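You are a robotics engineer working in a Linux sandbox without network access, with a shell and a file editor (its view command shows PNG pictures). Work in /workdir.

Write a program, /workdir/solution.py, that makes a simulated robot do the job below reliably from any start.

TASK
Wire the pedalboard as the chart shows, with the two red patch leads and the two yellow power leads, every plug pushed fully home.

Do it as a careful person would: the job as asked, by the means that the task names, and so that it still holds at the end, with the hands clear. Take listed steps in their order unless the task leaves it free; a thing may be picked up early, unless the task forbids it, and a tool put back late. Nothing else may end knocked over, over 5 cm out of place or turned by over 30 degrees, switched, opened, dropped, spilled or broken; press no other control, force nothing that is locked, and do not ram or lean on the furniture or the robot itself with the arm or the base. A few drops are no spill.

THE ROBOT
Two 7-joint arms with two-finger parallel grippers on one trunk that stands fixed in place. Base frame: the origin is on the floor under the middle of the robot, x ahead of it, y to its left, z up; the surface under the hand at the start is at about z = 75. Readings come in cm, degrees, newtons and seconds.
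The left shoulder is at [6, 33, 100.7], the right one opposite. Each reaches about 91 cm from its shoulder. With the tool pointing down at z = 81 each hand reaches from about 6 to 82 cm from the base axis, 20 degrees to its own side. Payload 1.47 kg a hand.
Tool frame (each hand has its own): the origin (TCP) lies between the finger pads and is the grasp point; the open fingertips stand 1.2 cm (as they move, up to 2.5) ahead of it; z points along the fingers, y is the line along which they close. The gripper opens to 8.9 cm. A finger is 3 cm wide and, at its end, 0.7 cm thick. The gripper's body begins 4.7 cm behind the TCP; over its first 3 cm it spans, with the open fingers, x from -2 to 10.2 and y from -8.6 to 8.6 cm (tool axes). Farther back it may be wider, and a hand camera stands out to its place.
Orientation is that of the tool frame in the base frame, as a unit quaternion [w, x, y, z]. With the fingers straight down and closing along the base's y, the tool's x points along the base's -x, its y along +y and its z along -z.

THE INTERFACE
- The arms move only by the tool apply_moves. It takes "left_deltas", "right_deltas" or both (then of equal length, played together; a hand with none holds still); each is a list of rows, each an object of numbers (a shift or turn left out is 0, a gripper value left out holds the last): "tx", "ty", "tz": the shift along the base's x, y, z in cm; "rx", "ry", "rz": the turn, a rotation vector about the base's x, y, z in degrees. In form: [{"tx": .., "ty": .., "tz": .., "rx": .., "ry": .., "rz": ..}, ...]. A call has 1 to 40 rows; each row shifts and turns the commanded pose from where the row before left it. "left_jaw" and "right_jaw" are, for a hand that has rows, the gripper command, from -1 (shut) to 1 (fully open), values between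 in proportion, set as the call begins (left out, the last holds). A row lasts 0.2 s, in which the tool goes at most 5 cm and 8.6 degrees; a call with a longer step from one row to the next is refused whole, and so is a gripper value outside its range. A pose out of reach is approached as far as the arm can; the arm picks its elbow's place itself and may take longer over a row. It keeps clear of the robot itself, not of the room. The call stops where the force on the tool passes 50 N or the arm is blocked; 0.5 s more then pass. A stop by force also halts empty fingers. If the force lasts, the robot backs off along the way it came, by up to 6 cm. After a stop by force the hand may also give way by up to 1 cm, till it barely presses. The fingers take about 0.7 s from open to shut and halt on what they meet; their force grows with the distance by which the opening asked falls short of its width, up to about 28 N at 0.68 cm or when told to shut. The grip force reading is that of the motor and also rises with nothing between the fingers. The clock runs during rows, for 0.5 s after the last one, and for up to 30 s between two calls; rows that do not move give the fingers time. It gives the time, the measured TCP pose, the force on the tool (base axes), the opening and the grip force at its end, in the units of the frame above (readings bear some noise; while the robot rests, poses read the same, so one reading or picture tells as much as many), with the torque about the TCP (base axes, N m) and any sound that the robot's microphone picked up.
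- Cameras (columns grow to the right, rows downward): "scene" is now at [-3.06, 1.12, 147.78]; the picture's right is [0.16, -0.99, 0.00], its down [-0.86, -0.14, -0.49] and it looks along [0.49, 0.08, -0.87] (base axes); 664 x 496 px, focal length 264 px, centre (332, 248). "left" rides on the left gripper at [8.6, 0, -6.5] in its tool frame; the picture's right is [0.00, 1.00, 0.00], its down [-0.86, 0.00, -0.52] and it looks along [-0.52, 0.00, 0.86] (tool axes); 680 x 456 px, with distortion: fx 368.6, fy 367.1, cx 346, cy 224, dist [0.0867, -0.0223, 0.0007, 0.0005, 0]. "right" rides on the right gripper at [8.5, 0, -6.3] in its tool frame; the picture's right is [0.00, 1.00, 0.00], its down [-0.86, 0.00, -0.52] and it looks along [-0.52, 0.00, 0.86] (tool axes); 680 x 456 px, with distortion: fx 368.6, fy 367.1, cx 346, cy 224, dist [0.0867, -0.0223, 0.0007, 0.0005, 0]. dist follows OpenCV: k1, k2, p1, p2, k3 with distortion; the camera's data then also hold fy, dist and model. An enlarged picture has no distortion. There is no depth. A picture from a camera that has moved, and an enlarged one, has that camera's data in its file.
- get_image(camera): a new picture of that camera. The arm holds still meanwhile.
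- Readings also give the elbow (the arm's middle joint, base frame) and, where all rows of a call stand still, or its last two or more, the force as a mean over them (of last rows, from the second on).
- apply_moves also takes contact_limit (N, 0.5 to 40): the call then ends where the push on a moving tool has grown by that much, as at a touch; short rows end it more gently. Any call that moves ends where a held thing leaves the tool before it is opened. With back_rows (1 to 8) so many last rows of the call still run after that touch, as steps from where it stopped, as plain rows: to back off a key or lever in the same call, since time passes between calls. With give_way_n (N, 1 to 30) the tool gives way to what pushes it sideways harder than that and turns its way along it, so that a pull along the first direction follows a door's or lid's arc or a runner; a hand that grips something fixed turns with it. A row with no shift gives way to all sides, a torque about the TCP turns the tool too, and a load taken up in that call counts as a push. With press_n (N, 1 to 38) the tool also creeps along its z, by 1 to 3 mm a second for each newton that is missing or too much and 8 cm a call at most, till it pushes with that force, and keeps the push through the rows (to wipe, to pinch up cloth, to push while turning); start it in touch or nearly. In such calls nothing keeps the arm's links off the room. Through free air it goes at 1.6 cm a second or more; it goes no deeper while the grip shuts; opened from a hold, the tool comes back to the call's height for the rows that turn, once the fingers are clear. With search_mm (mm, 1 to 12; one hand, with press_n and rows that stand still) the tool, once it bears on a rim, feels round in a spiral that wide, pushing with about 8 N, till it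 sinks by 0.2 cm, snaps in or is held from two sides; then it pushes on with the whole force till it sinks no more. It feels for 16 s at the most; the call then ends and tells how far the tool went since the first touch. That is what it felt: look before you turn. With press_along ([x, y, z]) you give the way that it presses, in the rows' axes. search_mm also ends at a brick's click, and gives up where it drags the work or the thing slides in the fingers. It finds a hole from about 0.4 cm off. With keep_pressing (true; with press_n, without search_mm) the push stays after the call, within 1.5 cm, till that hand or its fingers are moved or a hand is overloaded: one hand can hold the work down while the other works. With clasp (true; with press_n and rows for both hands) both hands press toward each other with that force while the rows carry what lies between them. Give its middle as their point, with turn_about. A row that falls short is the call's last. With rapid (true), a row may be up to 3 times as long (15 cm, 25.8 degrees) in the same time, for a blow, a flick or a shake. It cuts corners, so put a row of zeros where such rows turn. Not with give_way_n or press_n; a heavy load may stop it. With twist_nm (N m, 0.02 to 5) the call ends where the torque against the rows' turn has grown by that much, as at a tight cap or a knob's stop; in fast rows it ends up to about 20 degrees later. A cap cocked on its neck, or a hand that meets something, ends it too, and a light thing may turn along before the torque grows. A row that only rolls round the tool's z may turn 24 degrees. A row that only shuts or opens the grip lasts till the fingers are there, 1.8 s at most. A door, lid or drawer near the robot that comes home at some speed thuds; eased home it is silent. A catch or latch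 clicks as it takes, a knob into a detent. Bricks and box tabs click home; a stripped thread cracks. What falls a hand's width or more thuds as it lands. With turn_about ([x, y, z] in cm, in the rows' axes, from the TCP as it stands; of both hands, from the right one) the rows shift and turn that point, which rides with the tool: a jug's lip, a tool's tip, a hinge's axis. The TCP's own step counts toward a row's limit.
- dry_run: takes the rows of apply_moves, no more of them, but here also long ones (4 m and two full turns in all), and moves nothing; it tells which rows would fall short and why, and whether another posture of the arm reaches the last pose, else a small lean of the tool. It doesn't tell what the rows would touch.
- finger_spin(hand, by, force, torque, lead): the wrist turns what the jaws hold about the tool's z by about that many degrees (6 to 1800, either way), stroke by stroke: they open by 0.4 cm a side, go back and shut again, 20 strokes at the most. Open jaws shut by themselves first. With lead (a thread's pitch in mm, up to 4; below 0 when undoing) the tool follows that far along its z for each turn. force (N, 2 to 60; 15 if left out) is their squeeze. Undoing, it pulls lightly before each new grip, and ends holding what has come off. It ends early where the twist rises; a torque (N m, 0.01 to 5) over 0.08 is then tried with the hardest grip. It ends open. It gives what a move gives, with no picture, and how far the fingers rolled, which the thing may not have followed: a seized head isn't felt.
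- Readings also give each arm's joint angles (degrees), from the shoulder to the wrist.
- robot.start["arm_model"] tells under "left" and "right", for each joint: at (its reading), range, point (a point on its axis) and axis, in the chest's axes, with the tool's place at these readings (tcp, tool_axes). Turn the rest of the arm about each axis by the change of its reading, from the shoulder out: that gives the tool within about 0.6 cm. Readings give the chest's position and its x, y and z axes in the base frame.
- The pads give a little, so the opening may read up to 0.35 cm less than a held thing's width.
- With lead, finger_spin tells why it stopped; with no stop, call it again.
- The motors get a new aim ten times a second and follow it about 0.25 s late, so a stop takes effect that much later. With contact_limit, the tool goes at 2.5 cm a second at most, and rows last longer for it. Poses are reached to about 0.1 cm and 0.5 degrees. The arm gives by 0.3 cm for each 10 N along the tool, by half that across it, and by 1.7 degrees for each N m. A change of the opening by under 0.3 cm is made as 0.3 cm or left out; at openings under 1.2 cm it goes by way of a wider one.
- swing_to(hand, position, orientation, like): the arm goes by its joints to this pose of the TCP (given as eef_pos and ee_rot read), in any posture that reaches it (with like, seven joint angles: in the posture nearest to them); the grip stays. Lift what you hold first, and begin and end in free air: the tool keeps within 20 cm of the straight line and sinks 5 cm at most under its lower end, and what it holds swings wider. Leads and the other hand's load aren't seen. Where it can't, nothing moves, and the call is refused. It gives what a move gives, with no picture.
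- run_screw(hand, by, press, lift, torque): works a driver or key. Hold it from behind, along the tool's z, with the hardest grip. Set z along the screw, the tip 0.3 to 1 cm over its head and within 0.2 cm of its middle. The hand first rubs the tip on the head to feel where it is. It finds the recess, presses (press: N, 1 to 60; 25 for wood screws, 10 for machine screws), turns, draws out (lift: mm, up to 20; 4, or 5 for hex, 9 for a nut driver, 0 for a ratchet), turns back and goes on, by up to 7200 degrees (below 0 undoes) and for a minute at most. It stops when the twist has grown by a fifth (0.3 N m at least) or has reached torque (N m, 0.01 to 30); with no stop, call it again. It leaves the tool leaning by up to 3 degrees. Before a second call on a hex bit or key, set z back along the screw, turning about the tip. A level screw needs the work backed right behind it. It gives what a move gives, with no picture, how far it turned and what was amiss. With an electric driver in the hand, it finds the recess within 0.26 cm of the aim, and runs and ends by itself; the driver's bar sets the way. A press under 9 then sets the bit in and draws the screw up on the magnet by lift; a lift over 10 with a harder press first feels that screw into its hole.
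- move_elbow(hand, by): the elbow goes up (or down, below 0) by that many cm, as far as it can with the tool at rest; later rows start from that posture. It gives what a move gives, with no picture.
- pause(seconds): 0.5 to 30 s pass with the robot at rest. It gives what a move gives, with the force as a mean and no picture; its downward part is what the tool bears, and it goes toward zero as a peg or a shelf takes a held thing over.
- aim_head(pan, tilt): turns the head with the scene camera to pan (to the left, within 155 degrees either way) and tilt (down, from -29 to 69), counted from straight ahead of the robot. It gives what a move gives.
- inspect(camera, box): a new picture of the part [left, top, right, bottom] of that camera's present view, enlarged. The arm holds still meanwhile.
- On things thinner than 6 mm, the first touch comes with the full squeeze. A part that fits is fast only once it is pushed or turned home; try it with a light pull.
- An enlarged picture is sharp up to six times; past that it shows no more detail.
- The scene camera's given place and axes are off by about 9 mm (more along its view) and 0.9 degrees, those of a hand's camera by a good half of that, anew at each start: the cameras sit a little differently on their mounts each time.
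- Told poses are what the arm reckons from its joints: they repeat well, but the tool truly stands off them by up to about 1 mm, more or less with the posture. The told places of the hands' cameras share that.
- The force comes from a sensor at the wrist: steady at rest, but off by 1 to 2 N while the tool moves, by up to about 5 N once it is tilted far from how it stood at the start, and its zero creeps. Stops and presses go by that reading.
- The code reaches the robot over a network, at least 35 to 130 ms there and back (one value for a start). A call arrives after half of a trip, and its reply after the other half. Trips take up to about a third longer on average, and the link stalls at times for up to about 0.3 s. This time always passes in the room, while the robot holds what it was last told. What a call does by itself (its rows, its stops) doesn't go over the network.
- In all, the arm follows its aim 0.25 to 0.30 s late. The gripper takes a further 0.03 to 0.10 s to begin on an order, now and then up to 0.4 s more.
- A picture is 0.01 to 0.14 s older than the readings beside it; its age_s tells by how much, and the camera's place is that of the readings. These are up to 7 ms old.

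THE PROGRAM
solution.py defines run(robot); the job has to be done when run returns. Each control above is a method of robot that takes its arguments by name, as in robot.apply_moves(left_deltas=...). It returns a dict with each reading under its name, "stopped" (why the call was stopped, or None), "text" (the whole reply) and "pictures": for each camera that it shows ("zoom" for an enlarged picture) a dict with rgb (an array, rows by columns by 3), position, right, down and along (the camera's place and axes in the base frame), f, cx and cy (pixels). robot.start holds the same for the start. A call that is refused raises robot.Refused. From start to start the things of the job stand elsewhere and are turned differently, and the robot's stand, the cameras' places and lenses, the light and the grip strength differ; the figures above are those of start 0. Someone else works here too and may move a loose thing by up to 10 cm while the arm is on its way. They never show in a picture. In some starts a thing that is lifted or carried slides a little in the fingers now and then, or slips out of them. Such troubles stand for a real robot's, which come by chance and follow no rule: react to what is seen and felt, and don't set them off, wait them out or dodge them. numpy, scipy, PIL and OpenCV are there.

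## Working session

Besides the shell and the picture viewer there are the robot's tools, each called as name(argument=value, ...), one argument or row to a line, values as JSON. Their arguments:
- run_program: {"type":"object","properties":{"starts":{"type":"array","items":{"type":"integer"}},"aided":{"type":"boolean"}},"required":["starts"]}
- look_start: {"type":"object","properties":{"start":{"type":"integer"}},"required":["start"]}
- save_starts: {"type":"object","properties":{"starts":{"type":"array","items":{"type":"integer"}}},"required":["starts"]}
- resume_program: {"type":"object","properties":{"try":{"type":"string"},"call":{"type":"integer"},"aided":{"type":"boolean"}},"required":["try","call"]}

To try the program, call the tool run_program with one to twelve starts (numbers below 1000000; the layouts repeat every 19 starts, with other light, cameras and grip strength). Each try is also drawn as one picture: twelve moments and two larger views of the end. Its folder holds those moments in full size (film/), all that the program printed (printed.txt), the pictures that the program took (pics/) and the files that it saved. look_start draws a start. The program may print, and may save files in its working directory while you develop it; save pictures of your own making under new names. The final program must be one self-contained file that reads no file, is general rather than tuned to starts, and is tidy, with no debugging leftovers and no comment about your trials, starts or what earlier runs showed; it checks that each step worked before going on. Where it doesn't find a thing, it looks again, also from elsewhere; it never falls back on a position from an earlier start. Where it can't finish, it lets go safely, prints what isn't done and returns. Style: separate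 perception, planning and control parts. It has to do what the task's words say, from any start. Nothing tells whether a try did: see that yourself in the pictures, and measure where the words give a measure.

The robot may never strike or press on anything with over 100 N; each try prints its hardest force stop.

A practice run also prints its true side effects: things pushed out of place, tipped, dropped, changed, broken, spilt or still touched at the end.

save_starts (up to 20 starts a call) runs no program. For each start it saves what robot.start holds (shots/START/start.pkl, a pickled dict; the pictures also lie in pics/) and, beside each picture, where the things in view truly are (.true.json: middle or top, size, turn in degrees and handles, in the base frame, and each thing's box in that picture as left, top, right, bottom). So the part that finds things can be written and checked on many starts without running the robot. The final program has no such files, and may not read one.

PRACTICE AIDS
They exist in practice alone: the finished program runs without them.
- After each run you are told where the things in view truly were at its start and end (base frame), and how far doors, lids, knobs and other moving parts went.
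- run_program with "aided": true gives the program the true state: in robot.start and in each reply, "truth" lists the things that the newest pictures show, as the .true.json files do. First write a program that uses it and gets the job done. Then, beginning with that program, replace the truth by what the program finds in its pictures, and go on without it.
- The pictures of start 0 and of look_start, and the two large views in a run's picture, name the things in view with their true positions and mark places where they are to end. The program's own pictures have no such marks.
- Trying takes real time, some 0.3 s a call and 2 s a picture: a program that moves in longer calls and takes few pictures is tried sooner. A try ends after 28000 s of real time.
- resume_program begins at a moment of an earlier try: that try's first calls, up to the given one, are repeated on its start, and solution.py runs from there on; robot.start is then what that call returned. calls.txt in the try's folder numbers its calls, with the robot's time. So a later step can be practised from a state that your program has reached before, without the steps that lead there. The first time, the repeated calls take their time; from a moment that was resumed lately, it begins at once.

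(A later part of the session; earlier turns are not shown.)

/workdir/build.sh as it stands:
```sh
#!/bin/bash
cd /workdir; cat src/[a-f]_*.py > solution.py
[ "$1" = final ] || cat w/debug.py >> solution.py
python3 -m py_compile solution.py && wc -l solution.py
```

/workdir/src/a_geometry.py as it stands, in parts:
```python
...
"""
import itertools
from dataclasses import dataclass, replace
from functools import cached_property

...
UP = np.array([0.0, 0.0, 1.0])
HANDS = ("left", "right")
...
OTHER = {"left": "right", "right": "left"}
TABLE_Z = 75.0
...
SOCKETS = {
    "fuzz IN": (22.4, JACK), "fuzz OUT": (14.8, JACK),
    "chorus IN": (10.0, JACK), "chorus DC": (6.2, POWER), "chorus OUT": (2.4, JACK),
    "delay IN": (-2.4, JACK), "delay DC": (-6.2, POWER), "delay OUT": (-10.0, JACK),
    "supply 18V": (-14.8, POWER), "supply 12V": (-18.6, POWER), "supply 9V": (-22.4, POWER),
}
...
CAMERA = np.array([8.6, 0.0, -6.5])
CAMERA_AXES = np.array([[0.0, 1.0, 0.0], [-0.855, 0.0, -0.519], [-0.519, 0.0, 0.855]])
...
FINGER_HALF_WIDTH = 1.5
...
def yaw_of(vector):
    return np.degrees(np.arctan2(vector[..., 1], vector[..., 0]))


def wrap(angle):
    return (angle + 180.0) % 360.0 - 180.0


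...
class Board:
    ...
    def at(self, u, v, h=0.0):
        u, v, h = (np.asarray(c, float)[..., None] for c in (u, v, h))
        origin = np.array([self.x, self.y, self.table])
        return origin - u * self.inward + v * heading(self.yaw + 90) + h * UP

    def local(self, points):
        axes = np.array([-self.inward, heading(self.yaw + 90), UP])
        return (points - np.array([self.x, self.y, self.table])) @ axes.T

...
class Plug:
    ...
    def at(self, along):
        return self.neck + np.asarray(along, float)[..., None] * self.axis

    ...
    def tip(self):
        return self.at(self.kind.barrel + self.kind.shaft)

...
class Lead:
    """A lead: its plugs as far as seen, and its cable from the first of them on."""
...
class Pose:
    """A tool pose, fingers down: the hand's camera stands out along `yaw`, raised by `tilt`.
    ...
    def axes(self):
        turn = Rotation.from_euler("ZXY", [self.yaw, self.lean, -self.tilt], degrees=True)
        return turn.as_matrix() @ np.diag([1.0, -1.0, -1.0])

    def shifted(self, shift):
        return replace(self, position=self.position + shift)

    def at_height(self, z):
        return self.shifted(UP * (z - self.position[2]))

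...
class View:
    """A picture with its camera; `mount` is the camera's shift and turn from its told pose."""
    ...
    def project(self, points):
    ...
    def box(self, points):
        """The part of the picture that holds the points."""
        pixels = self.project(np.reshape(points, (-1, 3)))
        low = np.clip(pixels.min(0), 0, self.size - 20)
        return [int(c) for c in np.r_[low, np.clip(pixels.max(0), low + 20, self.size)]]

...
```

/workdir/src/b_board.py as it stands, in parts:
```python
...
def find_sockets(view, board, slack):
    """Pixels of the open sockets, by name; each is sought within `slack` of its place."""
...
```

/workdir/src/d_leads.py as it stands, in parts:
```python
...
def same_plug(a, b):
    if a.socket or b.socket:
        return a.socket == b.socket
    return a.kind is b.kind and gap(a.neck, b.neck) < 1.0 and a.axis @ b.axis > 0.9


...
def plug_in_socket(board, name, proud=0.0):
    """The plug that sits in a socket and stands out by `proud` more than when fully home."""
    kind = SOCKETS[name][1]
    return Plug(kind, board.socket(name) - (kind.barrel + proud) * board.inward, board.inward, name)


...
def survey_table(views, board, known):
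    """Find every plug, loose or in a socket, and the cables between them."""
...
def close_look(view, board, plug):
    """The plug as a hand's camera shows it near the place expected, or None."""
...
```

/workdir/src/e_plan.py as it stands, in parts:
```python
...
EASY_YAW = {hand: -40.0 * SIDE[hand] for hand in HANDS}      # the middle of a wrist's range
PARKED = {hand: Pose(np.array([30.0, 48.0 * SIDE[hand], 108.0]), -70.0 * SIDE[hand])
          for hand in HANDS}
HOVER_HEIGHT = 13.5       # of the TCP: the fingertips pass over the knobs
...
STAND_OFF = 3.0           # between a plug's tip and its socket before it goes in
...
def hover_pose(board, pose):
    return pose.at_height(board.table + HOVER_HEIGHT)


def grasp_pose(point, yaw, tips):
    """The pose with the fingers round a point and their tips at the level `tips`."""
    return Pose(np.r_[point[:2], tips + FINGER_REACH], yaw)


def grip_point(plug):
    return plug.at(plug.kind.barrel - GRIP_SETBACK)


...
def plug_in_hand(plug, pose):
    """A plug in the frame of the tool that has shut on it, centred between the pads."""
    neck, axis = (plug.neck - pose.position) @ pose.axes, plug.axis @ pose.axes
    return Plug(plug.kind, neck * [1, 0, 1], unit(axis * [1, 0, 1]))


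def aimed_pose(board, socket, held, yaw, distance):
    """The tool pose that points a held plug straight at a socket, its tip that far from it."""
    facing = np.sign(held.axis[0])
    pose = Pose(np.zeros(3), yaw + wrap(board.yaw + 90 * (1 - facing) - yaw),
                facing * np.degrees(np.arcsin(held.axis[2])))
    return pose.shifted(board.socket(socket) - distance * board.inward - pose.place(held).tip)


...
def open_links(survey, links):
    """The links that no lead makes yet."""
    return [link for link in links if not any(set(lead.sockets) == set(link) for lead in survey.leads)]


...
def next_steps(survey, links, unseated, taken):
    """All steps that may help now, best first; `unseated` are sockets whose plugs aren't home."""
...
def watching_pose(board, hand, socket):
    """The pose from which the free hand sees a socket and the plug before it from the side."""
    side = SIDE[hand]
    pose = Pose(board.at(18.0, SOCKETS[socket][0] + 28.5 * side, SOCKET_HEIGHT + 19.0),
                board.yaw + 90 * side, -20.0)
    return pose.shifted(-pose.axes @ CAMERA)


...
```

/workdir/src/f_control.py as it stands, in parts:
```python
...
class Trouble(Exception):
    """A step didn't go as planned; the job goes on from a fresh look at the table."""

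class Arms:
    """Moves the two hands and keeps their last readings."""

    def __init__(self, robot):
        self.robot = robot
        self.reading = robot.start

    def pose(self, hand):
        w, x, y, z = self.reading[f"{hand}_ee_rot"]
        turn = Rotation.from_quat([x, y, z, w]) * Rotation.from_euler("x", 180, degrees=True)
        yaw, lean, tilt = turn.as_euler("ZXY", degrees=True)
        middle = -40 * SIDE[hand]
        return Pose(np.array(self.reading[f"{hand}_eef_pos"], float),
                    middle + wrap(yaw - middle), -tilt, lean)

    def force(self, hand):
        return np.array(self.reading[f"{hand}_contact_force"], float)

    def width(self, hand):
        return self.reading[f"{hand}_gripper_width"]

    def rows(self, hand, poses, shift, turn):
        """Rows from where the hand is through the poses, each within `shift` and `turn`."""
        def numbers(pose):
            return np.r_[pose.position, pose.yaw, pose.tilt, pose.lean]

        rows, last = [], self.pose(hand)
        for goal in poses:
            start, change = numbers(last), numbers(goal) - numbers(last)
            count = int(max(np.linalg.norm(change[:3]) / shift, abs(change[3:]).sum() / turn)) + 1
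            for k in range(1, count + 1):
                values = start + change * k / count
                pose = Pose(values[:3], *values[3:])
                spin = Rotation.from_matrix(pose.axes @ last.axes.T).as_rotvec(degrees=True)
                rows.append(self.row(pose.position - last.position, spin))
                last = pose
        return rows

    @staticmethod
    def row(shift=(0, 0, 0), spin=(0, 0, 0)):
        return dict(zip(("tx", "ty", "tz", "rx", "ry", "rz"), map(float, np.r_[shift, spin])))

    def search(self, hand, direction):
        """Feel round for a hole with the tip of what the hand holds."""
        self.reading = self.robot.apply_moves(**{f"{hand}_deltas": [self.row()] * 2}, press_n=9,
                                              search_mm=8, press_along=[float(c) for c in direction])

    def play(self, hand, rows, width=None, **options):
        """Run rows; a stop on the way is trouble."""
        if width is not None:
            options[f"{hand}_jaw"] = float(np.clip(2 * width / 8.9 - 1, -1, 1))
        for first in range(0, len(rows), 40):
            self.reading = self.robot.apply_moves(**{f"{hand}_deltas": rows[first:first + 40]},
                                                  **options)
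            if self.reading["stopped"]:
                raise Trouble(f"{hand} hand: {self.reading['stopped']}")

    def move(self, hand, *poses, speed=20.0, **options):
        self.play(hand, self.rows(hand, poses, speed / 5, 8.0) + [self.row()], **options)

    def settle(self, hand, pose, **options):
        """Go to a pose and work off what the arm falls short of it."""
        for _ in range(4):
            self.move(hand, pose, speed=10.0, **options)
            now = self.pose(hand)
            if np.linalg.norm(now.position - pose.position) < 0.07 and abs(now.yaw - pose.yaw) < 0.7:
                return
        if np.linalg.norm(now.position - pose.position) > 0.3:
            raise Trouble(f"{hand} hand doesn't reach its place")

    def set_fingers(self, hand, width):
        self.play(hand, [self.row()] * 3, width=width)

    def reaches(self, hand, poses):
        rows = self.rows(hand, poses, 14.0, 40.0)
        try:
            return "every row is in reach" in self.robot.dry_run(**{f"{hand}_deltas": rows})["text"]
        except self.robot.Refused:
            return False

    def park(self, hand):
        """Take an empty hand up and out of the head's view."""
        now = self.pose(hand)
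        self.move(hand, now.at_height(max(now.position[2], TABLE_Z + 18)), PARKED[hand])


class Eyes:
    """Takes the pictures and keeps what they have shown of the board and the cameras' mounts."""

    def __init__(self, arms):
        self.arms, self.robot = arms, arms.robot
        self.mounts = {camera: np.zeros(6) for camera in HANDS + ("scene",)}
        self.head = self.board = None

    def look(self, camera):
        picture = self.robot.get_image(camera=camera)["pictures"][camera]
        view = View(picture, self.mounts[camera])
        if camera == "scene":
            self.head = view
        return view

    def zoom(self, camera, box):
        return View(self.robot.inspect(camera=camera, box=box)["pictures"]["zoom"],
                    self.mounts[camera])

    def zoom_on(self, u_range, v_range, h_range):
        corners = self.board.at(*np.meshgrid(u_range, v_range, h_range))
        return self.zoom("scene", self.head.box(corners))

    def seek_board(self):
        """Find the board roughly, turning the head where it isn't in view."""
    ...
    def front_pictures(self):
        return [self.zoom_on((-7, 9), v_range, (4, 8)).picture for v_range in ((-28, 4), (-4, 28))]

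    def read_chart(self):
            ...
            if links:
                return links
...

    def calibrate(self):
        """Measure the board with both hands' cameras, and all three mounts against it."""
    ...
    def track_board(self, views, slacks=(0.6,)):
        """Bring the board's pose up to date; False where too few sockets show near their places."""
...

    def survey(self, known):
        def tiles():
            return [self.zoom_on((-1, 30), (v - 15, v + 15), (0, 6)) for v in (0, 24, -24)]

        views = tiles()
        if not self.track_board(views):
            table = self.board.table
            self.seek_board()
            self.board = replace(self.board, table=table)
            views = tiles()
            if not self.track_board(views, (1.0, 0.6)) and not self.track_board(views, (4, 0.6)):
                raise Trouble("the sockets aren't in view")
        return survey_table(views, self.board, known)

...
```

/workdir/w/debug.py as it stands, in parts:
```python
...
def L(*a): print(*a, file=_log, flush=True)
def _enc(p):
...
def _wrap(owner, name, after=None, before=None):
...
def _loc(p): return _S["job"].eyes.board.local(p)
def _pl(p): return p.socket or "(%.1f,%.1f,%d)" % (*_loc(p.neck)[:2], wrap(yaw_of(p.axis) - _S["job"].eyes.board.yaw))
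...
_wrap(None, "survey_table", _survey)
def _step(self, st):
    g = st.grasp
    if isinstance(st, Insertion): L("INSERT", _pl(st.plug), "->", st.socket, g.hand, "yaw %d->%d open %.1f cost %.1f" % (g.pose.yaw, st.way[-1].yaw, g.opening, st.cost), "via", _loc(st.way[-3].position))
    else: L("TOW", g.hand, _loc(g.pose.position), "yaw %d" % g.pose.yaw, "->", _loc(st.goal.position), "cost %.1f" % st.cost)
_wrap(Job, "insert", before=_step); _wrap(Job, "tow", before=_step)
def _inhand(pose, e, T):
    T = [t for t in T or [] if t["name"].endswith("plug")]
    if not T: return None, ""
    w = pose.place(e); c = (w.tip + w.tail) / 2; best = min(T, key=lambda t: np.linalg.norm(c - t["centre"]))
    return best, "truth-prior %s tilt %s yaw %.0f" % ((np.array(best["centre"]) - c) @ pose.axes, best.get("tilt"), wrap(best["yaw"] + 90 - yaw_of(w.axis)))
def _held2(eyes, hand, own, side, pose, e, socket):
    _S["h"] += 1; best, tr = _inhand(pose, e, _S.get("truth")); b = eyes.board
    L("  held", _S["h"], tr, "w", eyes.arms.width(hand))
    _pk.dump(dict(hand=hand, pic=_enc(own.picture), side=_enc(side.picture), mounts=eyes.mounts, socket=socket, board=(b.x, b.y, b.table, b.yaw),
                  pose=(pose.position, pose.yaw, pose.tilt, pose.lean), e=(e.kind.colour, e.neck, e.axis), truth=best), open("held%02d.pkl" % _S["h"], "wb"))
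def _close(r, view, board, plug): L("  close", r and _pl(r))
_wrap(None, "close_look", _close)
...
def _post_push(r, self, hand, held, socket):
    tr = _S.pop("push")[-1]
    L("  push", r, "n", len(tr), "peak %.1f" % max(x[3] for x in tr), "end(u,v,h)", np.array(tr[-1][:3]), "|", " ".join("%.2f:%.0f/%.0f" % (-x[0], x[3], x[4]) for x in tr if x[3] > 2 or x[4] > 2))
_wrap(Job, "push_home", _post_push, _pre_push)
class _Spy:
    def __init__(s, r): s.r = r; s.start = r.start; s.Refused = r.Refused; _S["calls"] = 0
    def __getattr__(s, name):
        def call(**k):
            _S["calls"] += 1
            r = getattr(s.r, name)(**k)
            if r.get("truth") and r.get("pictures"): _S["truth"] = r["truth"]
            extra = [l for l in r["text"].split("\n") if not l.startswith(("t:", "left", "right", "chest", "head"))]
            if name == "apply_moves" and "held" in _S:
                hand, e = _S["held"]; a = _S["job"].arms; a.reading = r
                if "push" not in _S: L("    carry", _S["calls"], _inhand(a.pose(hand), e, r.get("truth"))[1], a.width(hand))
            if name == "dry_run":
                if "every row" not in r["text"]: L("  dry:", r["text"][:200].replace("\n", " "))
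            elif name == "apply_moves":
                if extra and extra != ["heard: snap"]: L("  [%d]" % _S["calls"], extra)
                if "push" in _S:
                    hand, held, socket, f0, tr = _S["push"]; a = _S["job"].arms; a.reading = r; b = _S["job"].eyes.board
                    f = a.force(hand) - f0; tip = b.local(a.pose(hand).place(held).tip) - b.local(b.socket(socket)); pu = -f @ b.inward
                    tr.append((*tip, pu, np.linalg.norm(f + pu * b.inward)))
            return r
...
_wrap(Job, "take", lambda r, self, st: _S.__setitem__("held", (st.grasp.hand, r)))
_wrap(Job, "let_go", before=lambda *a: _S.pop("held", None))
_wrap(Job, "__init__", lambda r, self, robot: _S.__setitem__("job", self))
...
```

```bash
cd /workdir && python3 - <<'E'
p='/workdir/src/f_control.py'; s=open(p).read()
head=s[:s.index('class Arms:')]
eyes=s[s.index('class Eyes:'):s.index('    def survey(self, known):')]
arms='''class Arms:
    """Moves the two hands and keeps their last readings."""

    def __init__(self, robot):
        self.robot = robot
        self.reading = robot.start
        self.rest = {}

    def pose(self, hand):
        w, x, y, z = self.reading[f"{hand}_ee_rot"]
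        turn = Rotation.from_quat([x, y, z, w]) * Rotation.from_euler("x", 180, degrees=True)
        yaw, lean, tilt = turn.as_euler("ZXY", degrees=True)
        return Pose(np.array(self.reading[f"{hand}_eef_pos"], float),
                    EASY_YAW[hand] + wrap(yaw - EASY_YAW[hand]), -tilt, lean)

    def force(self, hand):
        return np.array(self.reading[f"{hand}_contact_force"], float)

    def width(self, hand):
        return self.reading[f"{hand}_gripper_width"]

    def rows(self, hand, poses, shift, turn):
        """Rows from where the hand is through the poses, each within `shift` and `turn`."""
        def numbers(pose):
            return np.r_[pose.position, pose.yaw, pose.tilt, pose.lean]

        rows, last = [], self.pose(hand)
        for goal in poses:
            start, change = numbers(last), numbers(goal) - numbers(last)
            count = int(max(np.linalg.norm(change[:3]) / shift, abs(change[3:]).sum() / turn)) + 1
            for k in range(1, count + 1):
                values = start + change * k / count
                pose = Pose(values[:3], *values[3:])
                spin = Rotation.from_matrix(pose.axes @ last.axes.T).as_rotvec(degrees=True)
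                rows.append(self.row(pose.position - last.position, spin))
                last = pose
        return rows

    @staticmethod
    def row(shift=(0, 0, 0), spin=(0, 0, 0)):
        return dict(zip(("tx", "ty", "tz", "rx", "ry", "rz"), map(float, np.r_[shift, spin])))

    def play(self, hand, rows, width=None, **options):
        """Run rows; a stop on the way is trouble."""
        if width is not None:
            options[f"{hand}_jaw"] = float(np.clip(2 * width / 8.9 - 1, -1, 1))
        for first in range(0, len(rows), 40):
            options[f"{hand}_deltas"] = rows[first:first + 40]
            self.reading = self.robot.apply_moves(**options)
            if self.reading["stopped"]:
                raise Trouble(f"{hand} hand: {self.reading['stopped']}")

    def move(self, hand, *poses, speed=20.0, **options):
        self.play(hand, self.rows(hand, poses, speed / 5, 8.0) + [self.row()], **options)

    def settle(self, hand, pose, **options):
        """Go to a pose and work off what the arm falls short of it."""
        for _ in range(4):
            self.move(hand, pose, speed=10.0, **options)
            now = self.pose(hand)
            miss = np.linalg.norm(now.position - pose.position)
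            if miss < 0.07 and abs(now.yaw - pose.yaw) < 0.7:
                return
        if miss > 0.3:
            raise Trouble(f"{hand} hand doesn't reach its place")

    def carry(self, hand, *poses):
        """Move slowly, stopping at a tug, and check that the fingers still hold what they held."""
        width = self.width(hand)
        self.move(hand, *poses, speed=10.0, contact_limit=8)
        if self.width(hand) < 0.7 * width:
            raise Trouble(f"the {hand} hand has lost its hold")

    def search(self, hand, direction):
        """Feel round for a hole with the tip of what the hand holds."""
        self.reading = self.robot.apply_moves(
            **{f"{hand}_deltas": [self.row()] * 2}, press_n=9, search_mm=8,
            press_along=[float(c) for c in direction])

    def set_fingers(self, hand, width):
        self.play(hand, [self.row()] * 3, width=width)

    def reaches(self, hand, poses):
        rows = self.rows(hand, poses, 20.0, 60.0)
        try:
            return "every row is in reach" in self.robot.dry_run(**{f"{hand}_deltas": rows})["text"]
        except self.robot.Refused:
            return False

    def park(self, hand):
        """Take an empty hand up and out of the head's view, the arm always in the same posture."""
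        now = self.pose(hand)
        if np.linalg.norm(now.position - PARKED[hand].position) > 1:
            self.move(hand, now.at_height(max(now.position[2], TABLE_Z + 18)), PARKED[hand])
        rest = self.rest.setdefault(hand, self.reading)
        if np.linalg.norm(np.subtract(self.reading[f"{hand}_elbow"], rest[f"{hand}_elbow"])) > 10:
            self.reading = self.robot.swing_to(
                hand=hand, position=list(rest[f"{hand}_eef_pos"]),
                orientation=list(rest[f"{hand}_ee_rot"]), like=list(rest[f"{hand}_joint angles"]))


'''
rest='''    def relocate_board(self, pictures):
        """Bring the board's pose up to date, however far it has gone, and give `pictures()`."""
        views = pictures()
        if not self.track_board(views):
            table = self.board.table
            self.seek_board()
            self.board = replace(self.board, table=table)
            views = pictures()
            if not self.track_board(views, (1.0, 0.6)) and not self.track_board(views, (4, 0.6)):
                raise Trouble("the sockets aren't in view")
        return views

    def survey(self, known):
        views = self.relocate_board(
            lambda: [self.zoom_on((-1, 30), (v - 15, v + 15), (0, 6)) for v in (0, 24, -24)])
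        return survey_table(views, self.board, known)

    def lens(self, hand):
        """The geometry of a hand's camera where it stands now."""
        pose = self.arms.pose(hand)
        right, down, along = CAMERA_AXES @ pose.axes.T
        return View(dict(self.robot.start["pictures"][hand], right=right, down=down, along=along,
                         position=pose.position + pose.axes @ CAMERA), self.mounts[hand])

    def held_plug(self, hand, expected, socket):
        """How a plug lies in the fingers before its socket, as the other hand's camera sees it."""
        pose, board = self.arms.pose(hand), self.board
        plug, hole = pose.place(expected), board.socket(socket)
        around = [plug.tip + plug.axis, plug.at(-2.4), plug.neck + UP, plug.neck - UP,
                  hole + UP + board.inward, hole - UP - board.inward]
        view = self.zoom(OTHER[hand], self.lens(OTHER[hand]).box(np.array(around)))
        pixel = find_sockets(view, board, 0.5).get(socket)
        if pixel is None:
            if not self.track_board([View(p, self.mounts["scene"]) for p in self.front_pictures()]):
                raise Trouble("the board isn't where it was seen")
            pixel = view.project(hole)
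        seen, strength = held_plug(view, pixel - view.project(hole), pose, expected)
        return seen if strength > 0.25 else expected


class Job:
    """Surveys the table, picks the next step and carries it out, till the wiring is done."""

    def __init__(self, robot):
        self.arms = Arms(robot)
        self.eyes = Eyes(self.arms)
        self.troubles = (Trouble, robot.Refused)
        self.links = None
        self.known = []          # the leads as last seen or handled
        self.taken = []          # the steps so far
        self.snapped = set()     # the sockets whose plugs were heard to snap home

    def prepare(self):
        self.park()
        self.eyes.seek_board()
        links = self.eyes.read_chart()
        self.eyes.calibrate()
        self.links = links

    def park(self):
        for hand in sorted(HANDS, key=lambda hand: -self.arms.pose(hand).position[2]):
            with suppress(*self.troubles):
                self.arms.park(hand)

    def come_down(self, hand, pose):
        """Lower open fingers to a pose; a touch just above it is the table."""
        arms = self.arms
        arms.move(hand, pose.shifted(7.0 * UP))
        arms.settle(hand, pose.shifted(2.0 * UP), contact_limit=8)
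        try:
            arms.move(hand, pose.shifted(0.5 * UP), pose, speed=2.0, contact_limit=6)
        except Trouble:
            if arms.pose(hand).position[2] > pose.position[2] + 0.15:
                raise
            arms.move(hand, arms.pose(hand).shifted(0.08 * UP))

    def take(self, step):
        """Shut the fingers on a step's plug or cable; give the plug's pose in the tool's frame."""
        arms, board, plug = self.arms, self.eyes.board, step.plug
        hand, pose = step.grasp.hand, step.grasp.pose
        arms.move(hand, hover_pose(board, pose), width=step.grasp.opening)
        if plug and not plug.socket:
            seen = close_look(self.eyes.look(hand), board, plug)
            if not seen and not any(old.plug and same_plug(old.plug, plug) for old in self.taken):
                raise Trouble("the plug isn't where it was seen")
            plug = seen or plug
            turn = wrap(2 * (yaw_of(plug.axis) - pose.yaw)) / 2
            pose = Pose(np.r_[grip_point(plug)[:2], pose.position[2]], pose.yaw + turn)
        self.come_down(hand, pose)
        held = plug and plug_in_hand(plug, arms.pose(hand))
        arms.set_fingers(hand, 0.0)
        radius = step.lead.kind.radius if plug else step.lead.kind.cable_radius
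        if abs(arms.width(hand) - 2 * radius) > (0.15 if plug else 0.25):
            raise Trouble(f"the fingers shut to {arms.width(hand)} cm")
        return held

    def depth(self, hand, held, socket):
        """How far the tip of the held plug is inside a socket."""
        board = self.eyes.board
        return (self.arms.pose(hand).place(held).tip - board.socket(socket)) @ board.inward

    def push_home(self, hand, held, socket):
        """Feed a plug in, giving way to side loads; False where it doesn't get in."""
        arms, kind, inward = self.arms, held.kind, self.eyes.board.inward
        deepest = min(kind.shaft + 0.5, abs(held.tip[0]) - FINGER_HALF_WIDTH - 0.05)
        arms.play(hand, [arms.row()] * 2)
        zero, searched = arms.force(hand), False
        for _ in range(50):
            load, depth = arms.force(hand) - zero, self.depth(hand, held, socket)
            push = -load @ inward
            if "snap" in arms.reading["text"]:
                self.snapped.add(socket)
            if socket in self.snapped or push > 24 or depth > deepest:
                break
            if push > 7 and depth < 0.3:
                if searched:
                    break
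                searched = True
                arms.search(hand, inward)
                continue
            feed = 0.15 if push > 12 or (push > 3 and depth < 0.4) else 0.3
            arms.play(hand, [arms.row(feed * inward + 0.04 * (load + push * inward))])
        arms.play(hand, [arms.row(0.04 * (arms.force(hand) - zero))])
        return socket in self.snapped or (depth > 0.6 * kind.shaft and push < 24)

    def unplug(self, hand, held, socket):
        """Draw a plug out of its socket, giving up where the board follows it."""
        arms, inward = self.arms, self.eyes.board.inward
        zero = arms.force(hand)
        self.snapped.discard(socket)
        for _ in range(30):
            load, depth = arms.force(hand) - zero, self.depth(hand, held, socket)
            pull = load @ inward
            if depth < -0.5:
                break
            if pull > 28 or (pull > 9 and depth < held.kind.shaft - 1.2):
                arms.play(hand, [arms.row(0.06 * load)])
                raise Trouble(f"the plug doesn't come out of {socket}")
            arms.play(hand, [arms.row(-0.3 * inward + 0.04 * (load - pull * inward))])
        self.known = [lead for lead in self.known if socket not in lead.sockets]
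        arms.carry(hand, arms.pose(hand).shifted(-(STAND_OFF + depth) * inward))

    def plug_in(self, hand, held, socket):
        """From before a socket: see how the plug lies in the fingers, aim it and push it home."""
        arms, eyes = self.arms, self.eyes
        with suppress(Trouble):
            arms.move(OTHER[hand], watching_pose(eyes.board, OTHER[hand], socket))
        for _ in range(3):
            held = eyes.held_plug(hand, held, socket)
            if abs(held.axis[2]) > 0.4 or abs(held.tip[0]) < FINGER_HALF_WIDTH + 0.7 * held.kind.shaft:
                raise Trouble("the plug has slid too far in the fingers")
            before, near = (aimed_pose(eyes.board, socket, held, arms.pose(hand).yaw, distance)
                            for distance in (STAND_OFF, 0.6))
            arms.settle(hand, near, contact_limit=6)
            if self.push_home(hand, held, socket):
                return
            arms.move(hand, before, speed=4.0)
        raise Trouble(f"the plug doesn't go into {socket}")

    def put_back(self, step):
        """Lay a plug that is still held where it was taken, or before its socket."""
        arms, board, hand = self.arms, self.eyes.board, step.grasp.hand
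        now, place = arms.pose(hand), step.grasp.pose
        if step.plug.socket:
            place = grasp_pose(board.at(16.0, SOCKETS[step.plug.socket][0]), place.yaw, board.table)
        if arms.width(hand) > step.plug.kind.radius:
            back = now.shifted(-board.inward * max(0.0, 8.0 - board.local(now.position)[0]))
            height = max(now.position[2], board.table + HOVER_HEIGHT)
            with suppress(Trouble):
                arms.carry(hand, back, back.at_height(height), hover_pose(board, place),
                           place.shifted(0.3 * UP))

    def let_go(self, hand):
        """Open the fingers and draw them up gently, out of the cables."""
        arms = self.arms
        for opening, rise in ((max(arms.width(hand), 1.0) + 1.0, 3.5), (4.5, 6.0)):
            with suppress(*self.troubles):
                arms.set_fingers(hand, opening)
                arms.move(hand, arms.pose(hand).shifted(rise * UP), contact_limit=8)

    def carry_out(self, step):
        hand, socket = step.grasp.hand, step.socket
        held = self.take(step)
        if not socket:
            self.arms.carry(hand, *step.way)
            return
        if not step.way:
            self.snapped.discard(socket)
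            self.push_home(hand, held, socket)
            return
        if step.plug.socket:
            self.unplug(hand, held, step.plug.socket)
        try:
            self.arms.carry(hand, *step.way)
            self.plug_in(hand, held, socket)
        except self.troubles:
            self.put_back(step)
            raise
        others = [plug for plug in step.lead.plugs if plug.socket and plug is not step.plug]
        self.known = [lead for lead in self.known if lead is not step.lead]
        self.known.append(Lead(held.kind, others + [plug_in_socket(self.eyes.board, socket)], None))

    def unseated(self, survey):
        """The sockets whose plugs stand out, or neither snapped nor show that they are home."""
        return [name for name, by in survey.proud.items()
                if (by is not None and by > 0.35)
                or (name not in self.snapped and (by is None or by > 0.15))]

    def advance(self):
        """Look at the table and take one step; give what was then still to be done."""
        survey = self.eyes.survey(self.known)
        self.known = survey.leads
        unseated = self.unseated(survey)
        undone = [f"no lead joins {a} and {b}" for a, b in open_links(survey, self.links)]
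        undone += [f"the plug in {name} isn't fully home" for name in unseated]
        if not undone:
            return undone
        for step in next_steps(survey, self.links, unseated, self.taken)[:40]:
            hand, pose = step.grasp.hand, step.grasp.pose
            if self.arms.reaches(hand, [hover_pose(survey.board, pose), pose] + step.way):
                with suppress(*self.troubles):
                    self.carry_out(step)
                self.taken.append(step)
                self.let_go(hand)
                break
        return undone

    def work(self):
        undone = ["the board and its chart weren't made out"]
        for _ in range(26):
            with suppress(*self.troubles):
                if not self.links:
                    self.prepare()
                undone = self.advance()
            self.park()
            if not undone:
                break
        return undone


def run(robot):
    for item in Job(robot).work():
        print("Not done:", item)
'''
open(p,'w').write(head+arms+eyes+rest)
p='/workdir/src/a_geometry.py'; s=open(p).read()
s=s.replace("import itertools\n","import itertools\nfrom contextlib import suppress\n")
open(p,'w').write(s)

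p='/workdir/w/debug.py'; s=open(p).read()
a=s.index('def _step(self, st):'); b=s.index('def _inhand')
s=s[:a]+'''def _uv(p): return "(%.1f,%.1f)" % tuple(_loc(p)[:2])
def _step(self, st):
    g = st.grasp; b = self.eyes.board
    L("STEP", st.lead.kind.colour[0], (_pl(st.plug) if st.plug else "cable" + _uv(g.pose.position)) + ("^" if 2.8 < g.pose.position[2] - b.table < 4 else ""), "->", st.socket or _uv(st.way[-1].position),
      "@" + _uv(st.spot) if st.spot is not None else "", "RESEAT" if not st.way else "", g.hand, "%d->%d c%.1f" % (g.pose.yaw, (st.way or [g.pose])[-1].yaw, st.cost))
_wrap(Job, "carry_out", before=_step)
'''+s[b:]
a=s.index('def _held2'); b=s.index('def _close')
s=s[:a]+'''def _held(r, view, offset, pose, e):
    _S["h"] += 1; eyes = _S["job"].eyes; best, tr = _inhand(pose, r[0], _S.get("truth")); b = eyes.board; hand = _S["held"][0]
    _S["held"] = (hand, r[0])
    L("  held", _S["h"], "s %.2f dtip" % r[1], (r[0].tip - e.tip)[::2] * [np.sign(e.axis[0]), -1], "pitch %.1f" % np.degrees(np.arcsin(-r[0].axis[2])), "off", offset.round(), "w", eyes.arms.width(hand), tr)
    _pk.dump(dict(hand=hand, side=_enc(view.picture), mounts=eyes.mounts, offset=offset, board=(b.x, b.y, b.table, b.yaw),
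                  pose=(pose.position, pose.yaw, pose.tilt, pose.lean), e=(e.kind.colour, e.neck, e.axis), truth=best), open("held%02d.pkl" % _S["h"], "wb"))
_wrap(None, "held_plug", _held)
'''+s[b:]
s=s.replace('''_wrap(Job, "push_home", _post_push, _pre_push)''','''_wrap(Job, "push_home", _post_push, _pre_push)
def _post_pull(r, self, hand, held, socket):
    L("  pull", " ".join("%.2f:%.0f/%.0f" % (-x[0], x[3], x[4]) for x in _S.pop("push")[-1]))
_wrap(Job, "unplug", _post_pull, _pre_push)
_wrap(Arms, "park", lambda r, self, hand: L("    park", hand, self.reading[hand + "_elbow"], self.reading[hand + "_joint angles"]))''')
s=s.replace('''L("  push", r, "n"''','''L("  push", r, socket in self.snapped, "n"''')
s=s.replace('''            r = getattr(s.r, name)(**k)
''','''            try: r = getattr(s.r, name)(**k)
            except s.Refused as e: L("  REFUSED", name, str(e)[:200]); raise
            if name == "swing_to": L("  swing", k["hand"])
''')
s=s.replace('''if name == "apply_moves" and "held" in _S:''','''if name == "apply_moves" and _S.get("held", (0, 0))[1]:''')
s=s.replace('''before=lambda *a: _S.pop("held", None))''','''before=lambda *a: (_S.pop("held", None), "push" in _S and L("  trace", " ".join("%.2f:%.0f/%.0f" % (-x[0], x[3], x[4]) for x in _S.pop("push")[-1]))))''')
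s='\n'.join(l for l in s.split('\n') if 'VARIANT' not in l)
open(p,'w').write(s)
E
cat > w/lg.sh <<'E'
#!/bin/bash
# short log
for d in "$@"; do echo "=== $d"; grep -v -e '    carry' -e '    park' -e '^CAL' -e '  close (' -e '^  \[[0-9]*\] \[.stopped' $d/log.txt | sed -e 's/ call [0-9]* t [0-9.]* board [-0-9. ]*\[/ [/' -e "s/'//g" -e 's/ | .*//' -e 's/; the commanded pose.*//' -e 's/ {.*//' -e 's/r:fuzz OUT-chorus IN, /R1 /' -e 's/r:chorus OUT-delay IN, /R2 /' -e 's/y:delay DC-supply 12V/Y1/' -e 's/y:chorus DC-supply 9V/Y2/' -e 's/the force on the tool changed by as much as was asked.*/TOUCH/' | uniq | cut -c1-${W:-170}; done
E
./build.sh
```

```text
1697 solution.py
```

run_program(
  starts=[76,77,78,79],
  aided=true,
)

```text
start 76: the program ran to its end; ended at 1739 s after 795 calls; force stops 0; side effects: pedal power lead is still touched; picture: runs/016_start76/film.png
truly, at the start (base frame, cm): red patch lead middle [37.6, 11.5, 75.4]; jack plug middle [41.1, 2.5, 75.7], turned -177.0 degrees; jack plug middle [35.1, 2.1, 75.7], turned -177.0 degrees; red patch lead middle [36.2, -21.4, 75.4]; jack plug middle [35.4, -11.8, 75.7], turned -13.0 degrees; jack plug middle [41.3, -13.1, 75.7], turned -13.0 degrees; yellow power lead middle [26.6, 23.4, 75.2]; power plug middle [31.1, 12.5, 75.5], turned -172.0 degrees; power plug middle [25.2, 11.7, 75.5], turned -172.0 degrees; yellow power lead middle [27.3, -14.0, 75.2]; power plug middle [23.8, -2.7, 75.5], turned 3.0 degrees; power plug middle [29.8, -2.4, 75.5], turned 3.0 degrees; pedalboard middle [52.0, -8.0, 79.7], turned -86.0 degrees; wiring chart middle [74.3, -5.1, 88.3], turned -82.0 degrees
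truly, at the end (base frame, cm): red patch lead middle [36.5, 2.1, 79.1]; jack plug middle [44.7, 1.6, 80.4], turned -87.0 degrees; jack plug middle [44.3, 6.3, 80.4], turned -86.0 degrees; red patch lead middle [36.3, -9.2, 79.5]; jack plug middle [45.2, -6.0, 80.4], turned -86.0 degrees; jack plug middle [45.5, -10.8, 80.4], turned -86.0 degrees; yellow power lead middle [19.6, -8.3, 75.0]; power plug middle [31.5, -0.1, 75.5], turned -69.0 degrees; power plug middle [28.9, -18.1, 75.5], turned -115.0 degrees; yellow power lead middle [37.7, -18.0, 77.9]; power plug middle [45.8, -27.0, 80.4], turned -88.0 degrees; purple key switch middle [40.7, -47.8, 76.5], turned -180.0 degrees; blue key switch middle [44.9, -52.2, 76.5], turned 0.0 degrees; switch rack middle [44.9, -50.0, 75.5], turned -90.0 degrees; orange key switch middle [49.1, -47.8, 76.5], turned -90.0 degrees; keypad case middle [45.9, -66.0, 76.7], turned -90.0 degrees
Not done: no lead joins chorus DC and supply 9V
Not done: no lead joins delay DC and supply 12V

start 77: the program ran to its end; ended at 1891 s after 852 calls; force stops 0; side effects: none; picture: runs/016_start77/film.png
truly, at the start (base frame, cm): red patch lead middle [52.5, 12.5, 75.4]; jack plug middle [53.3, 2.9, 75.7], turned 167.0 degrees; jack plug middle [47.5, 4.2, 75.7], turned 167.0 degrees; red patch lead middle [52.2, -27.6, 75.4]; jack plug middle [45.9, -20.3, 75.7], turned 22.0 degrees; jack plug middle [51.4, -18.0, 75.7], turned 22.0 degrees; yellow power lead middle [46.5, 0.1, 75.2]; power plug middle [53.1, -10.4, 75.5], turned 176.0 degrees; power plug middle [47.1, -10.0, 75.5], turned 176.0 degrees; yellow power lead middle [37.1, -23.8, 75.2]; power plug middle [35.2, -12.1, 75.5], turned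 -6.0 degrees; power plug middle [41.2, -12.7, 75.5], turned -6.0 degrees; pedalboard middle [63.8, -7.8, 79.7], turned -91.0 degrees
truly, at the end (base frame, cm): red patch lead middle [48.3, 4.9, 79.6]; jack plug middle [57.5, 7.2, 80.4], turned -92.0 degrees; jack plug middle [57.4, 2.4, 80.4], turned -91.0 degrees; red patch lead middle [48.0, -7.4, 79.4]; jack plug middle [57.2, -5.2, 80.4], turned -91.0 degrees; jack plug middle [57.1, -10.0, 80.4], turned -91.0 degrees; yellow power lead middle [48.0, -3.7, 78.1]; power plug middle [56.5, -1.4, 80.4], turned -91.0 degrees; power plug middle [48.0, -14.8, 75.6], turned 45.0 degrees; yellow power lead middle [46.7, -19.5, 77.8]; power plug middle [55.9, -26.2, 80.4], turned -92.0 degrees; purple key switch middle [50.7, -52.8, 76.5], turned -180.0 degrees; blue key switch middle [54.9, -57.2, 76.5], turned 0.0 degrees; switch rack middle [54.9, -55.0, 75.5], turned -90.0 degrees; orange key switch middle [59.1, -52.8, 76.5], turned -90.0 degrees
Not done: no lead joins chorus DC and supply 9V

start 78: the program ran to its end; ended at 2176 s after 971 calls; force stops 0; side effects: none; picture: runs/016_start78/film.png
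truly, at the start (base frame, cm): red patch lead middle [41.2, 9.7, 75.4]; jack plug middle [42.3, 0.1, 75.7], turned 169.0 degrees; jack plug middle [36.4, 1.3, 75.7], turned 169.0 degrees; red patch lead middle [42.3, -23.0, 75.4]; jack plug middle [36.8, -15.0, 75.7], turned 16.0 degrees; jack plug middle [42.6, -13.4, 75.7], turned 16.0 degrees; yellow power lead middle [27.5, 1.1, 75.2]; power plug middle [28.6, -10.3, 75.5], turned 177.0 degrees; power plug middle [22.6, -10.0, 75.5], turned 177.0 degrees; yellow power lead middle [26.9, -12.3, 75.3]; power plug middle [23.4, -0.8, 75.5], turned -2.0 degrees; power plug middle [29.4, -1.0, 75.5], turned -2.0 degrees; pedalboard middle [53.7, -2.6, 79.7], turned -89.0 degrees; purple key switch middle [40.7, -47.8, 76.5], turned -180.0 degrees; orange key switch middle [49.1, -47.8, 76.5], turned -90.0 degrees; switch rack middle [44.9, -50.0, 75.5], turned -90.0 degrees
truly, at the end (base frame, cm): red patch lead middle [37.8, 9.2, 79.6]; jack plug middle [46.9, 11.9, 80.4], turned -89.0 degrees; jack plug middle [47.0, 7.1, 80.4], turned -88.0 degrees; red patch lead middle [38.1, -3.3, 79.9]; jack plug middle [47.2, -0.5, 80.4], turned -88.0 degrees; jack plug middle [47.3, -5.3, 80.4], turned -88.0 degrees; yellow power lead middle [37.4, -13.3, 78.6]; power plug middle [47.1, -21.4, 80.4], turned 92.0 degrees; power plug middle [46.7, -9.0, 80.4], turned -89.0 degrees; yellow power lead middle [36.8, -16.1, 76.3]; power plug middle [46.2, -3.8, 75.5], turned -65.0 degrees; power plug middle [47.2, -25.3, 80.4], turned -88.0 degrees; purple key switch middle [40.7, -47.8, 76.5], turned -180.0 degrees; blue key switch middle [44.9, -52.2, 76.5], turned 0.0 degrees; switch rack middle [44.9, -50.0, 75.5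], turned -90.0 degrees; orange key switch middle [49.1, -47.8, 76.5], turned -90.0 degrees
Not done: no lead joins chorus DC and supply 9V

start 79: the program ran to its end; ended at 1627 s after 740 calls; force stops 0; side effects: none; picture: runs/016_start79/film.png
truly, at the start (base frame, cm): red patch lead middle [47.0, 34.4, 75.4]; jack plug middle [48.3, 24.8, 75.7], turned 169.0 degrees; jack plug middle [42.4, 25.9, 75.7], turned 169.0 degrees; red patch lead middle [41.4, -11.2, 75.4]; jack plug middle [41.2, -1.5, 75.7], turned -17.0 degrees; jack plug middle [46.9, -3.3, 75.7], turned -17.0 degrees; yellow power lead middle [31.6, 26.7, 75.2]; power plug middle [37.6, 16.5, 75.5], turned -165.0 degrees; power plug middle [31.8, 14.9, 75.5], turned -165.0 degrees; yellow power lead middle [40.4, 5.6, 75.2]; power plug middle [41.9, 17.1, 75.5], turned -17.0 degrees; power plug middle [47.6, 15.3, 75.5], turned -17.0 degrees; pedalboard middle [58.4, 13.8, 79.7], turned -89.0 degrees; purple key switch middle [45.7, -32.8, 76.5], turned -180.0 degrees; orange key switch middle [54.1, -32.8, 76.5], turned -90.0 degrees; switch rack middle [49.9, -35.0, 75.5], turned -90.0 degrees
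truly, at the end (base frame, cm): red patch lead middle [42.5, 25.9, 79.6]; jack plug middle [51.6, 28.5, 80.4], turned -90.0 degrees; jack plug middle [51.7, 23.7, 80.4], turned -89.0 degrees; red patch lead middle [42.6, 13.8, 79.4]; jack plug middle [51.7, 16.1, 80.4], turned -89.0 degrees; jack plug middle [51.8, 11.3, 80.4], turned -89.0 degrees; yellow power lead middle [41.9, 1.0, 77.6]; power plug middle [51.3, -4.8, 80.4], turned -90.0 degrees; power plug middle [51.2, 7.5, 80.4], turned -89.0 degrees; yellow power lead middle [44.0, 5.1, 79.0]; power plug middle [51.0, 19.9, 80.4], turned 91.0 degrees; power plug middle [51.4, -8.7, 80.4], turned -90.0 degrees; keypad case middle [50.9, -51.0, 76.7], turned -90.0 degrees; purple key switch middle [45.7, -32.8, 76.5], turned -180.0 degrees; switch rack middle [49.9, -35.0, 75.5], turned -90.0 degrees; orange key switch middle [54.1, -32.8, 76.5], turned -90.0 degrees
```

```bash
cd /workdir && W=150 w/lg.sh runs/016_start76 | head -75; grep park runs/016_start76/log.txt | head -4; grep -c swing runs/016*/log.txt
```

```text
=== runs/016_start76
SURVEY 1 [r:(10.2,13.6,-92)-(4.1,13.5,-92), r:(11.4,-5.0,75)-(5.6,-6.8,75), y:(15.7,5.8,91)-(21.7,5.9,92), y:(19.5,22.4,-87)-(13.5,22.8,-89)]
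STEP r (11.4,-5.0,75) -> chorus OUT @(12.0,-16.6)  right 78->3 c0.6
  held 1 s 0.83 dtip [0.29 0.18] pitch 1.0 off [8. 3.] w 1.32 truth-prior [-0.05  0.    0.03] tilt 91 yaw -0
  push True True n 18 peak 17.8 end(u,v,h) [-2.93  0.07 -0.01]
SURVEY 2 [r:chorus OUT-(12.8,-9.7,-72), r:(10.2,13.6,-91)-(4.1,13.5,-92), y:(15.7,5.8,91)-(21.7,5.9,91), y:(19.5,22.4,-87)-(13.5,22.8,-89)]
STEP r (12.8,-9.7,-72) -> delay IN   right -68->3 c0.9
  held 2 s 0.81 dtip [ 0.31 -0.02] pitch 0.6 off [8. 4.] w 1.32 truth-prior [-0.06  0.01  0.04] tilt 90 yaw 0
  push True True n 17 peak 15.9 end(u,v,h) [-3.01  0.08 -0.02]
SURVEY 3 [R2 r:(10.2,13.6,-92)-(4.1,13.5,-92), y:(15.7,5.8,91)-(21.7,5.9,92), y:(19.5,22.4,-87)-(13.5,22.8,-89)]
STEP r (10.2,13.6,-92) -> fuzz OUT @(12.0,33.8)  left -88->3 c2.7
  held 3 s 0.67 dtip [ 0.08 -0.06] pitch -0.0 off [2. 3.] w 1.35 truth-prior [-0.13  0.01 -0.02] tilt 90 yaw -1
  push True True n 18 peak 17.4 end(u,v,h) [-2.95  0.1  -0.03]
SURVEY 4 [r:fuzz OUT-(13.1,27.9,56), R2 y:(15.7,5.8,91)-(21.7,5.9,92), y:(19.5,22.4,-89)-(13.5,22.8,-89)]
STEP r (13.1,27.9,56)^ -> chorus IN   right 59->3 c3.3
  held 4 s 0.77 dtip [ 0.46 -0.14] pitch -2.4 off [10.  2.] w 1.32 truth-prior [-0.06 -0.07  0.  ] tilt 87 yaw 1
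  push True True n 18 peak 17.0 end(u,v,h) [-2.94  0.11 -0.03]
SURVEY 5 [R1 R2 y:(15.2,22.8,-102)-(19.5,22.4,-87), y:(15.7,5.8,91)-(21.7,5.9,92)]
STEP y (21.7,5.9,92) -> delay DC @(17.0,-26.0)  right 96->3 c1.3
  held 5 s 0.79 dtip [0.21 0.09] pitch 0.6 off [11.  6.] w 1.0 truth-prior [ 0.04 -0.01  0.11] tilt 91 yaw -0
  push True True n 11 peak 10.8 end(u,v,h) [-0.95  0.07  0.  ]
SURVEY 6 [R1 R2 y:delay DC-(1.9,-23.0,-37), y:(15.2,22.8,-102)-(19.5,22.4,-87)]
STEP y delay DC -> delay DC @(17.0,-26.0)  right 3->3 c13.2
  [240] [heard: pop]
  pull 1.12:-6/0 0.86:-7/1 0.24:0/1 -0.05:-1/2 -0.39:-1/2 -0.66:-1/2 -3.00:-1/2
  held 6 s 0.58 dtip [-0.16  0.04] pitch -0.3 off [13.  6.] w 1.0 truth-prior [-0.01 -0.05  0.1 ] tilt 89 yaw -0
  push True True n 11 peak 11.5 end(u,v,h) [-0.98  0.08  0.05]
SURVEY 7 [R1 R2 y:delay DC-(2.5,-22.9,-23), y:(15.2,22.8,-102)-(19.5,22.4,-87)]
STEP y (15.2,22.8,-102) -> (12.0,20.0)   right 81->81 c17.7
SURVEY 8 [R1 R2 y:delay DC-(2.5,-22.9,-23), y:(11.8,20.9,-105)-(19.2,22.2,-102)]
STEP y (19.2,22.2,-102) -> (20.0,17.0)   right 80->80 c19.6
SURVEY 9 [R1 R2 y:delay DC-(2.5,-22.9,-23), y:(19.6,17.8,-97)-(11.8,20.4,-94)]
STEP y delay DC -> delay DC @(17.0,-26.0)  right 3->3 c21.2
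  [310] [heard: pop]
  pull 1.12:-6/1 0.88:-7/1 0.21:1/2 0.01:0/3 -0.40:-0/3 -0.60:-0/3 -3.02:-1/3
  held 7 s 0.57 dtip [-0.21  0.05] pitch 0.2 off [12.  4.] w 0.95 truth-prior [0.06 0.01 0.08] tilt 89 yaw -0
  push True True n 10 peak 9.8 end(u,v,h) [-0.95  0.07  0.05]
SURVEY 10 [R1 R2 y:delay DC-(2.7,-21.2,-20), y:(19.6,17.8,-97)-(11.8,20.4,-95)]
STEP y (19.6,17.8,-97) -> (20.0,13.0)   right 86->86 c21.5
SURVEY 11 [R1 R2 y:delay DC-(2.7,-21.2,-20), y:(20.0,13.9,-89)-(11.5,19.2,-77)]
STEP y (20.0,13.9,-89) -> (20.0,9.0)   left -86->-86 c23.6
SURVEY 12 [R1 R2 y:delay DC-(2.7,-21.2,-20), y:(19.9,9.6,-79)-(11.0,18.2,-52)]
STEP y (19.9,9.6,-79) -> (21.0,5.0)   left -76->-76 c25.4
SURVEY 13 [R1 R2 y:delay DC-(2.7,-21.2,-20), y:(20.9,5.5,-74)-(10.6,17.5,-28)]
STEP y (10.6,17.5,-28) -> (13.0,20.0)   right 155->155 c27.8
SURVEY 14 [R1 R2 y:delay DC-(2.7,-21.2,-20), y:(16.4,11.8,-63)-(21.3,5.5,-70)]
STEP y delay DC -> delay DC @(17.0,-26.0)  right 3->3 c29.2
  [411] [heard: pop]
  pull 1.11:-4/1 0.88:-7/1 0.21:-0/2 -0.01:-1/2 -0.38:-1/2 -0.66:-1/2 -2.98:-1/2
  held 8 s 0.57 dtip [-0.14  0.05] pitch -0.6 off [11.  7.] w 0.95 truth-prior [ 0.04 -0.02  0.02] tilt 89 yaw 0
  push True True n 10 peak 9.5 end(u,v,h) [-0.94  0.05  0.04]
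SURVEY 15 [R1 R2 y:delay DC-(25.6,-30.9,-114), y:(16.4,11.7,-64)-(21.4,5.5,-69)]
STEP y delay DC -> delay DC @(13.0,21.0)  left 3->3 c26.0
  [453] [heard: pop]
  pull 1.10:-4/2 0.99:-6/1 0.12:-0/3 -0.16:-1/3 -0.50:-1/3 -2.95:-1/3
  held 9 s 0.76 dtip [-0.08 -0.05] pitch -0.0 off [-0.  4.] w 0.95 truth-prior [-0.11 -0.02 -0.06] tilt 90 yaw 0
  push True True n 11 peak 9.1 end(u,v,h) [-1.05  0.1  -0.09]
SURVEY 16 [R1 R2 y:delay DC-(5.6,3.7,34), y:(16.3,11.7,-64)-(21.3,5.5,-71)]
STEP y delay DC -> supply 12V @(21.0,-3.0)  right 3->3 c24.8
  [494] [heard: pop]
  pull 1.02:-6/2 0.79:-7/1 0.14:0/1 -0.20:-1/2 -0.44:-1/2 -0.73:-1/2 -3.04:-0/2
  held 10 s 0.58 dtip [-0.06  0.01] pitch -0.1 off [13.  6.] w 0.95 truth-prior [ 0.04 -0.07 -0.  ] tilt 90 yaw 0
  push True True n 10 peak 9.1 end(u,v,h) [-0.96  0.06  0.01]
SURVEY 17 [R1 R2 y:(16.3,11.7,-64)-(21.3,5.5,-71), y:supply 12V]
STEP y supply 12V -> supply 12V @(21.0,-3.0)  right 3->3 c14.2
  [534] [heard: pop]
  pull 0.97:-6/1 0.67:-6/1 0.01:1/2 -0.22:-0/3 -0.52:0/2 -3.03:0/2
  held 11 s 0.66 dtip [0.01 0.03] pitch -0.1 off [14.  9.] w 0.95 truth-prior [0.03 0.03 0.02] tilt 90 yaw 0
  push True True n 9 peak 10.3 end(u,v,h) [-0.95  0.06  0.04]
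SURVEY 18 [R1 R2 y:(16.3,11.7,-63)-(21.3,5.5,-71), y:supply 12V]
STEP y supply 12V -> supply 12V @(15.0,5.0)  right 3->3 c19.3
  [570] [heard: pop]
  pull 1.03:-5/1 0.76:-6/1 0.16:2/2 -0.20:0/2 -0.41:-0/3 -0.71:-0/2 -2.99:-0/3
  held 12 s 0.59 dtip [-0.13  0.06] pitch 0.1 off [14.  9.] w 0.95 truth-prior [0.06 0.04 0.05] tilt 90 yaw 0
  push True True n 9 peak 10.0 end(u,v,h) [-0.92  0.06  0.04]
    park right [-10.9, -40.4, 124.1] [15.4, -46.9, -29.6, 130.3, -21.1, 92.5, -76.5]
    park left [-8.51, 30.68, 126.59] [-13.4, -39.4, -12.7, 131.5, -7.8, 87.1, -92.9]
    park left [-9.41, 33.31, 126.19] [-5.0, -40.7, -18.0, 131.1, -11.4, 88.4, -88.2]
    park right [-10.8, -44.39, 122.5] [25.6, -51.1, -34.6, 129.3, -25.9, 95.9, -70.3]
runs/016_start76/log.txt:1
runs/016_start77/log.txt:3
runs/016_start78/log.txt:2
runs/016_start79/log.txt:3
```

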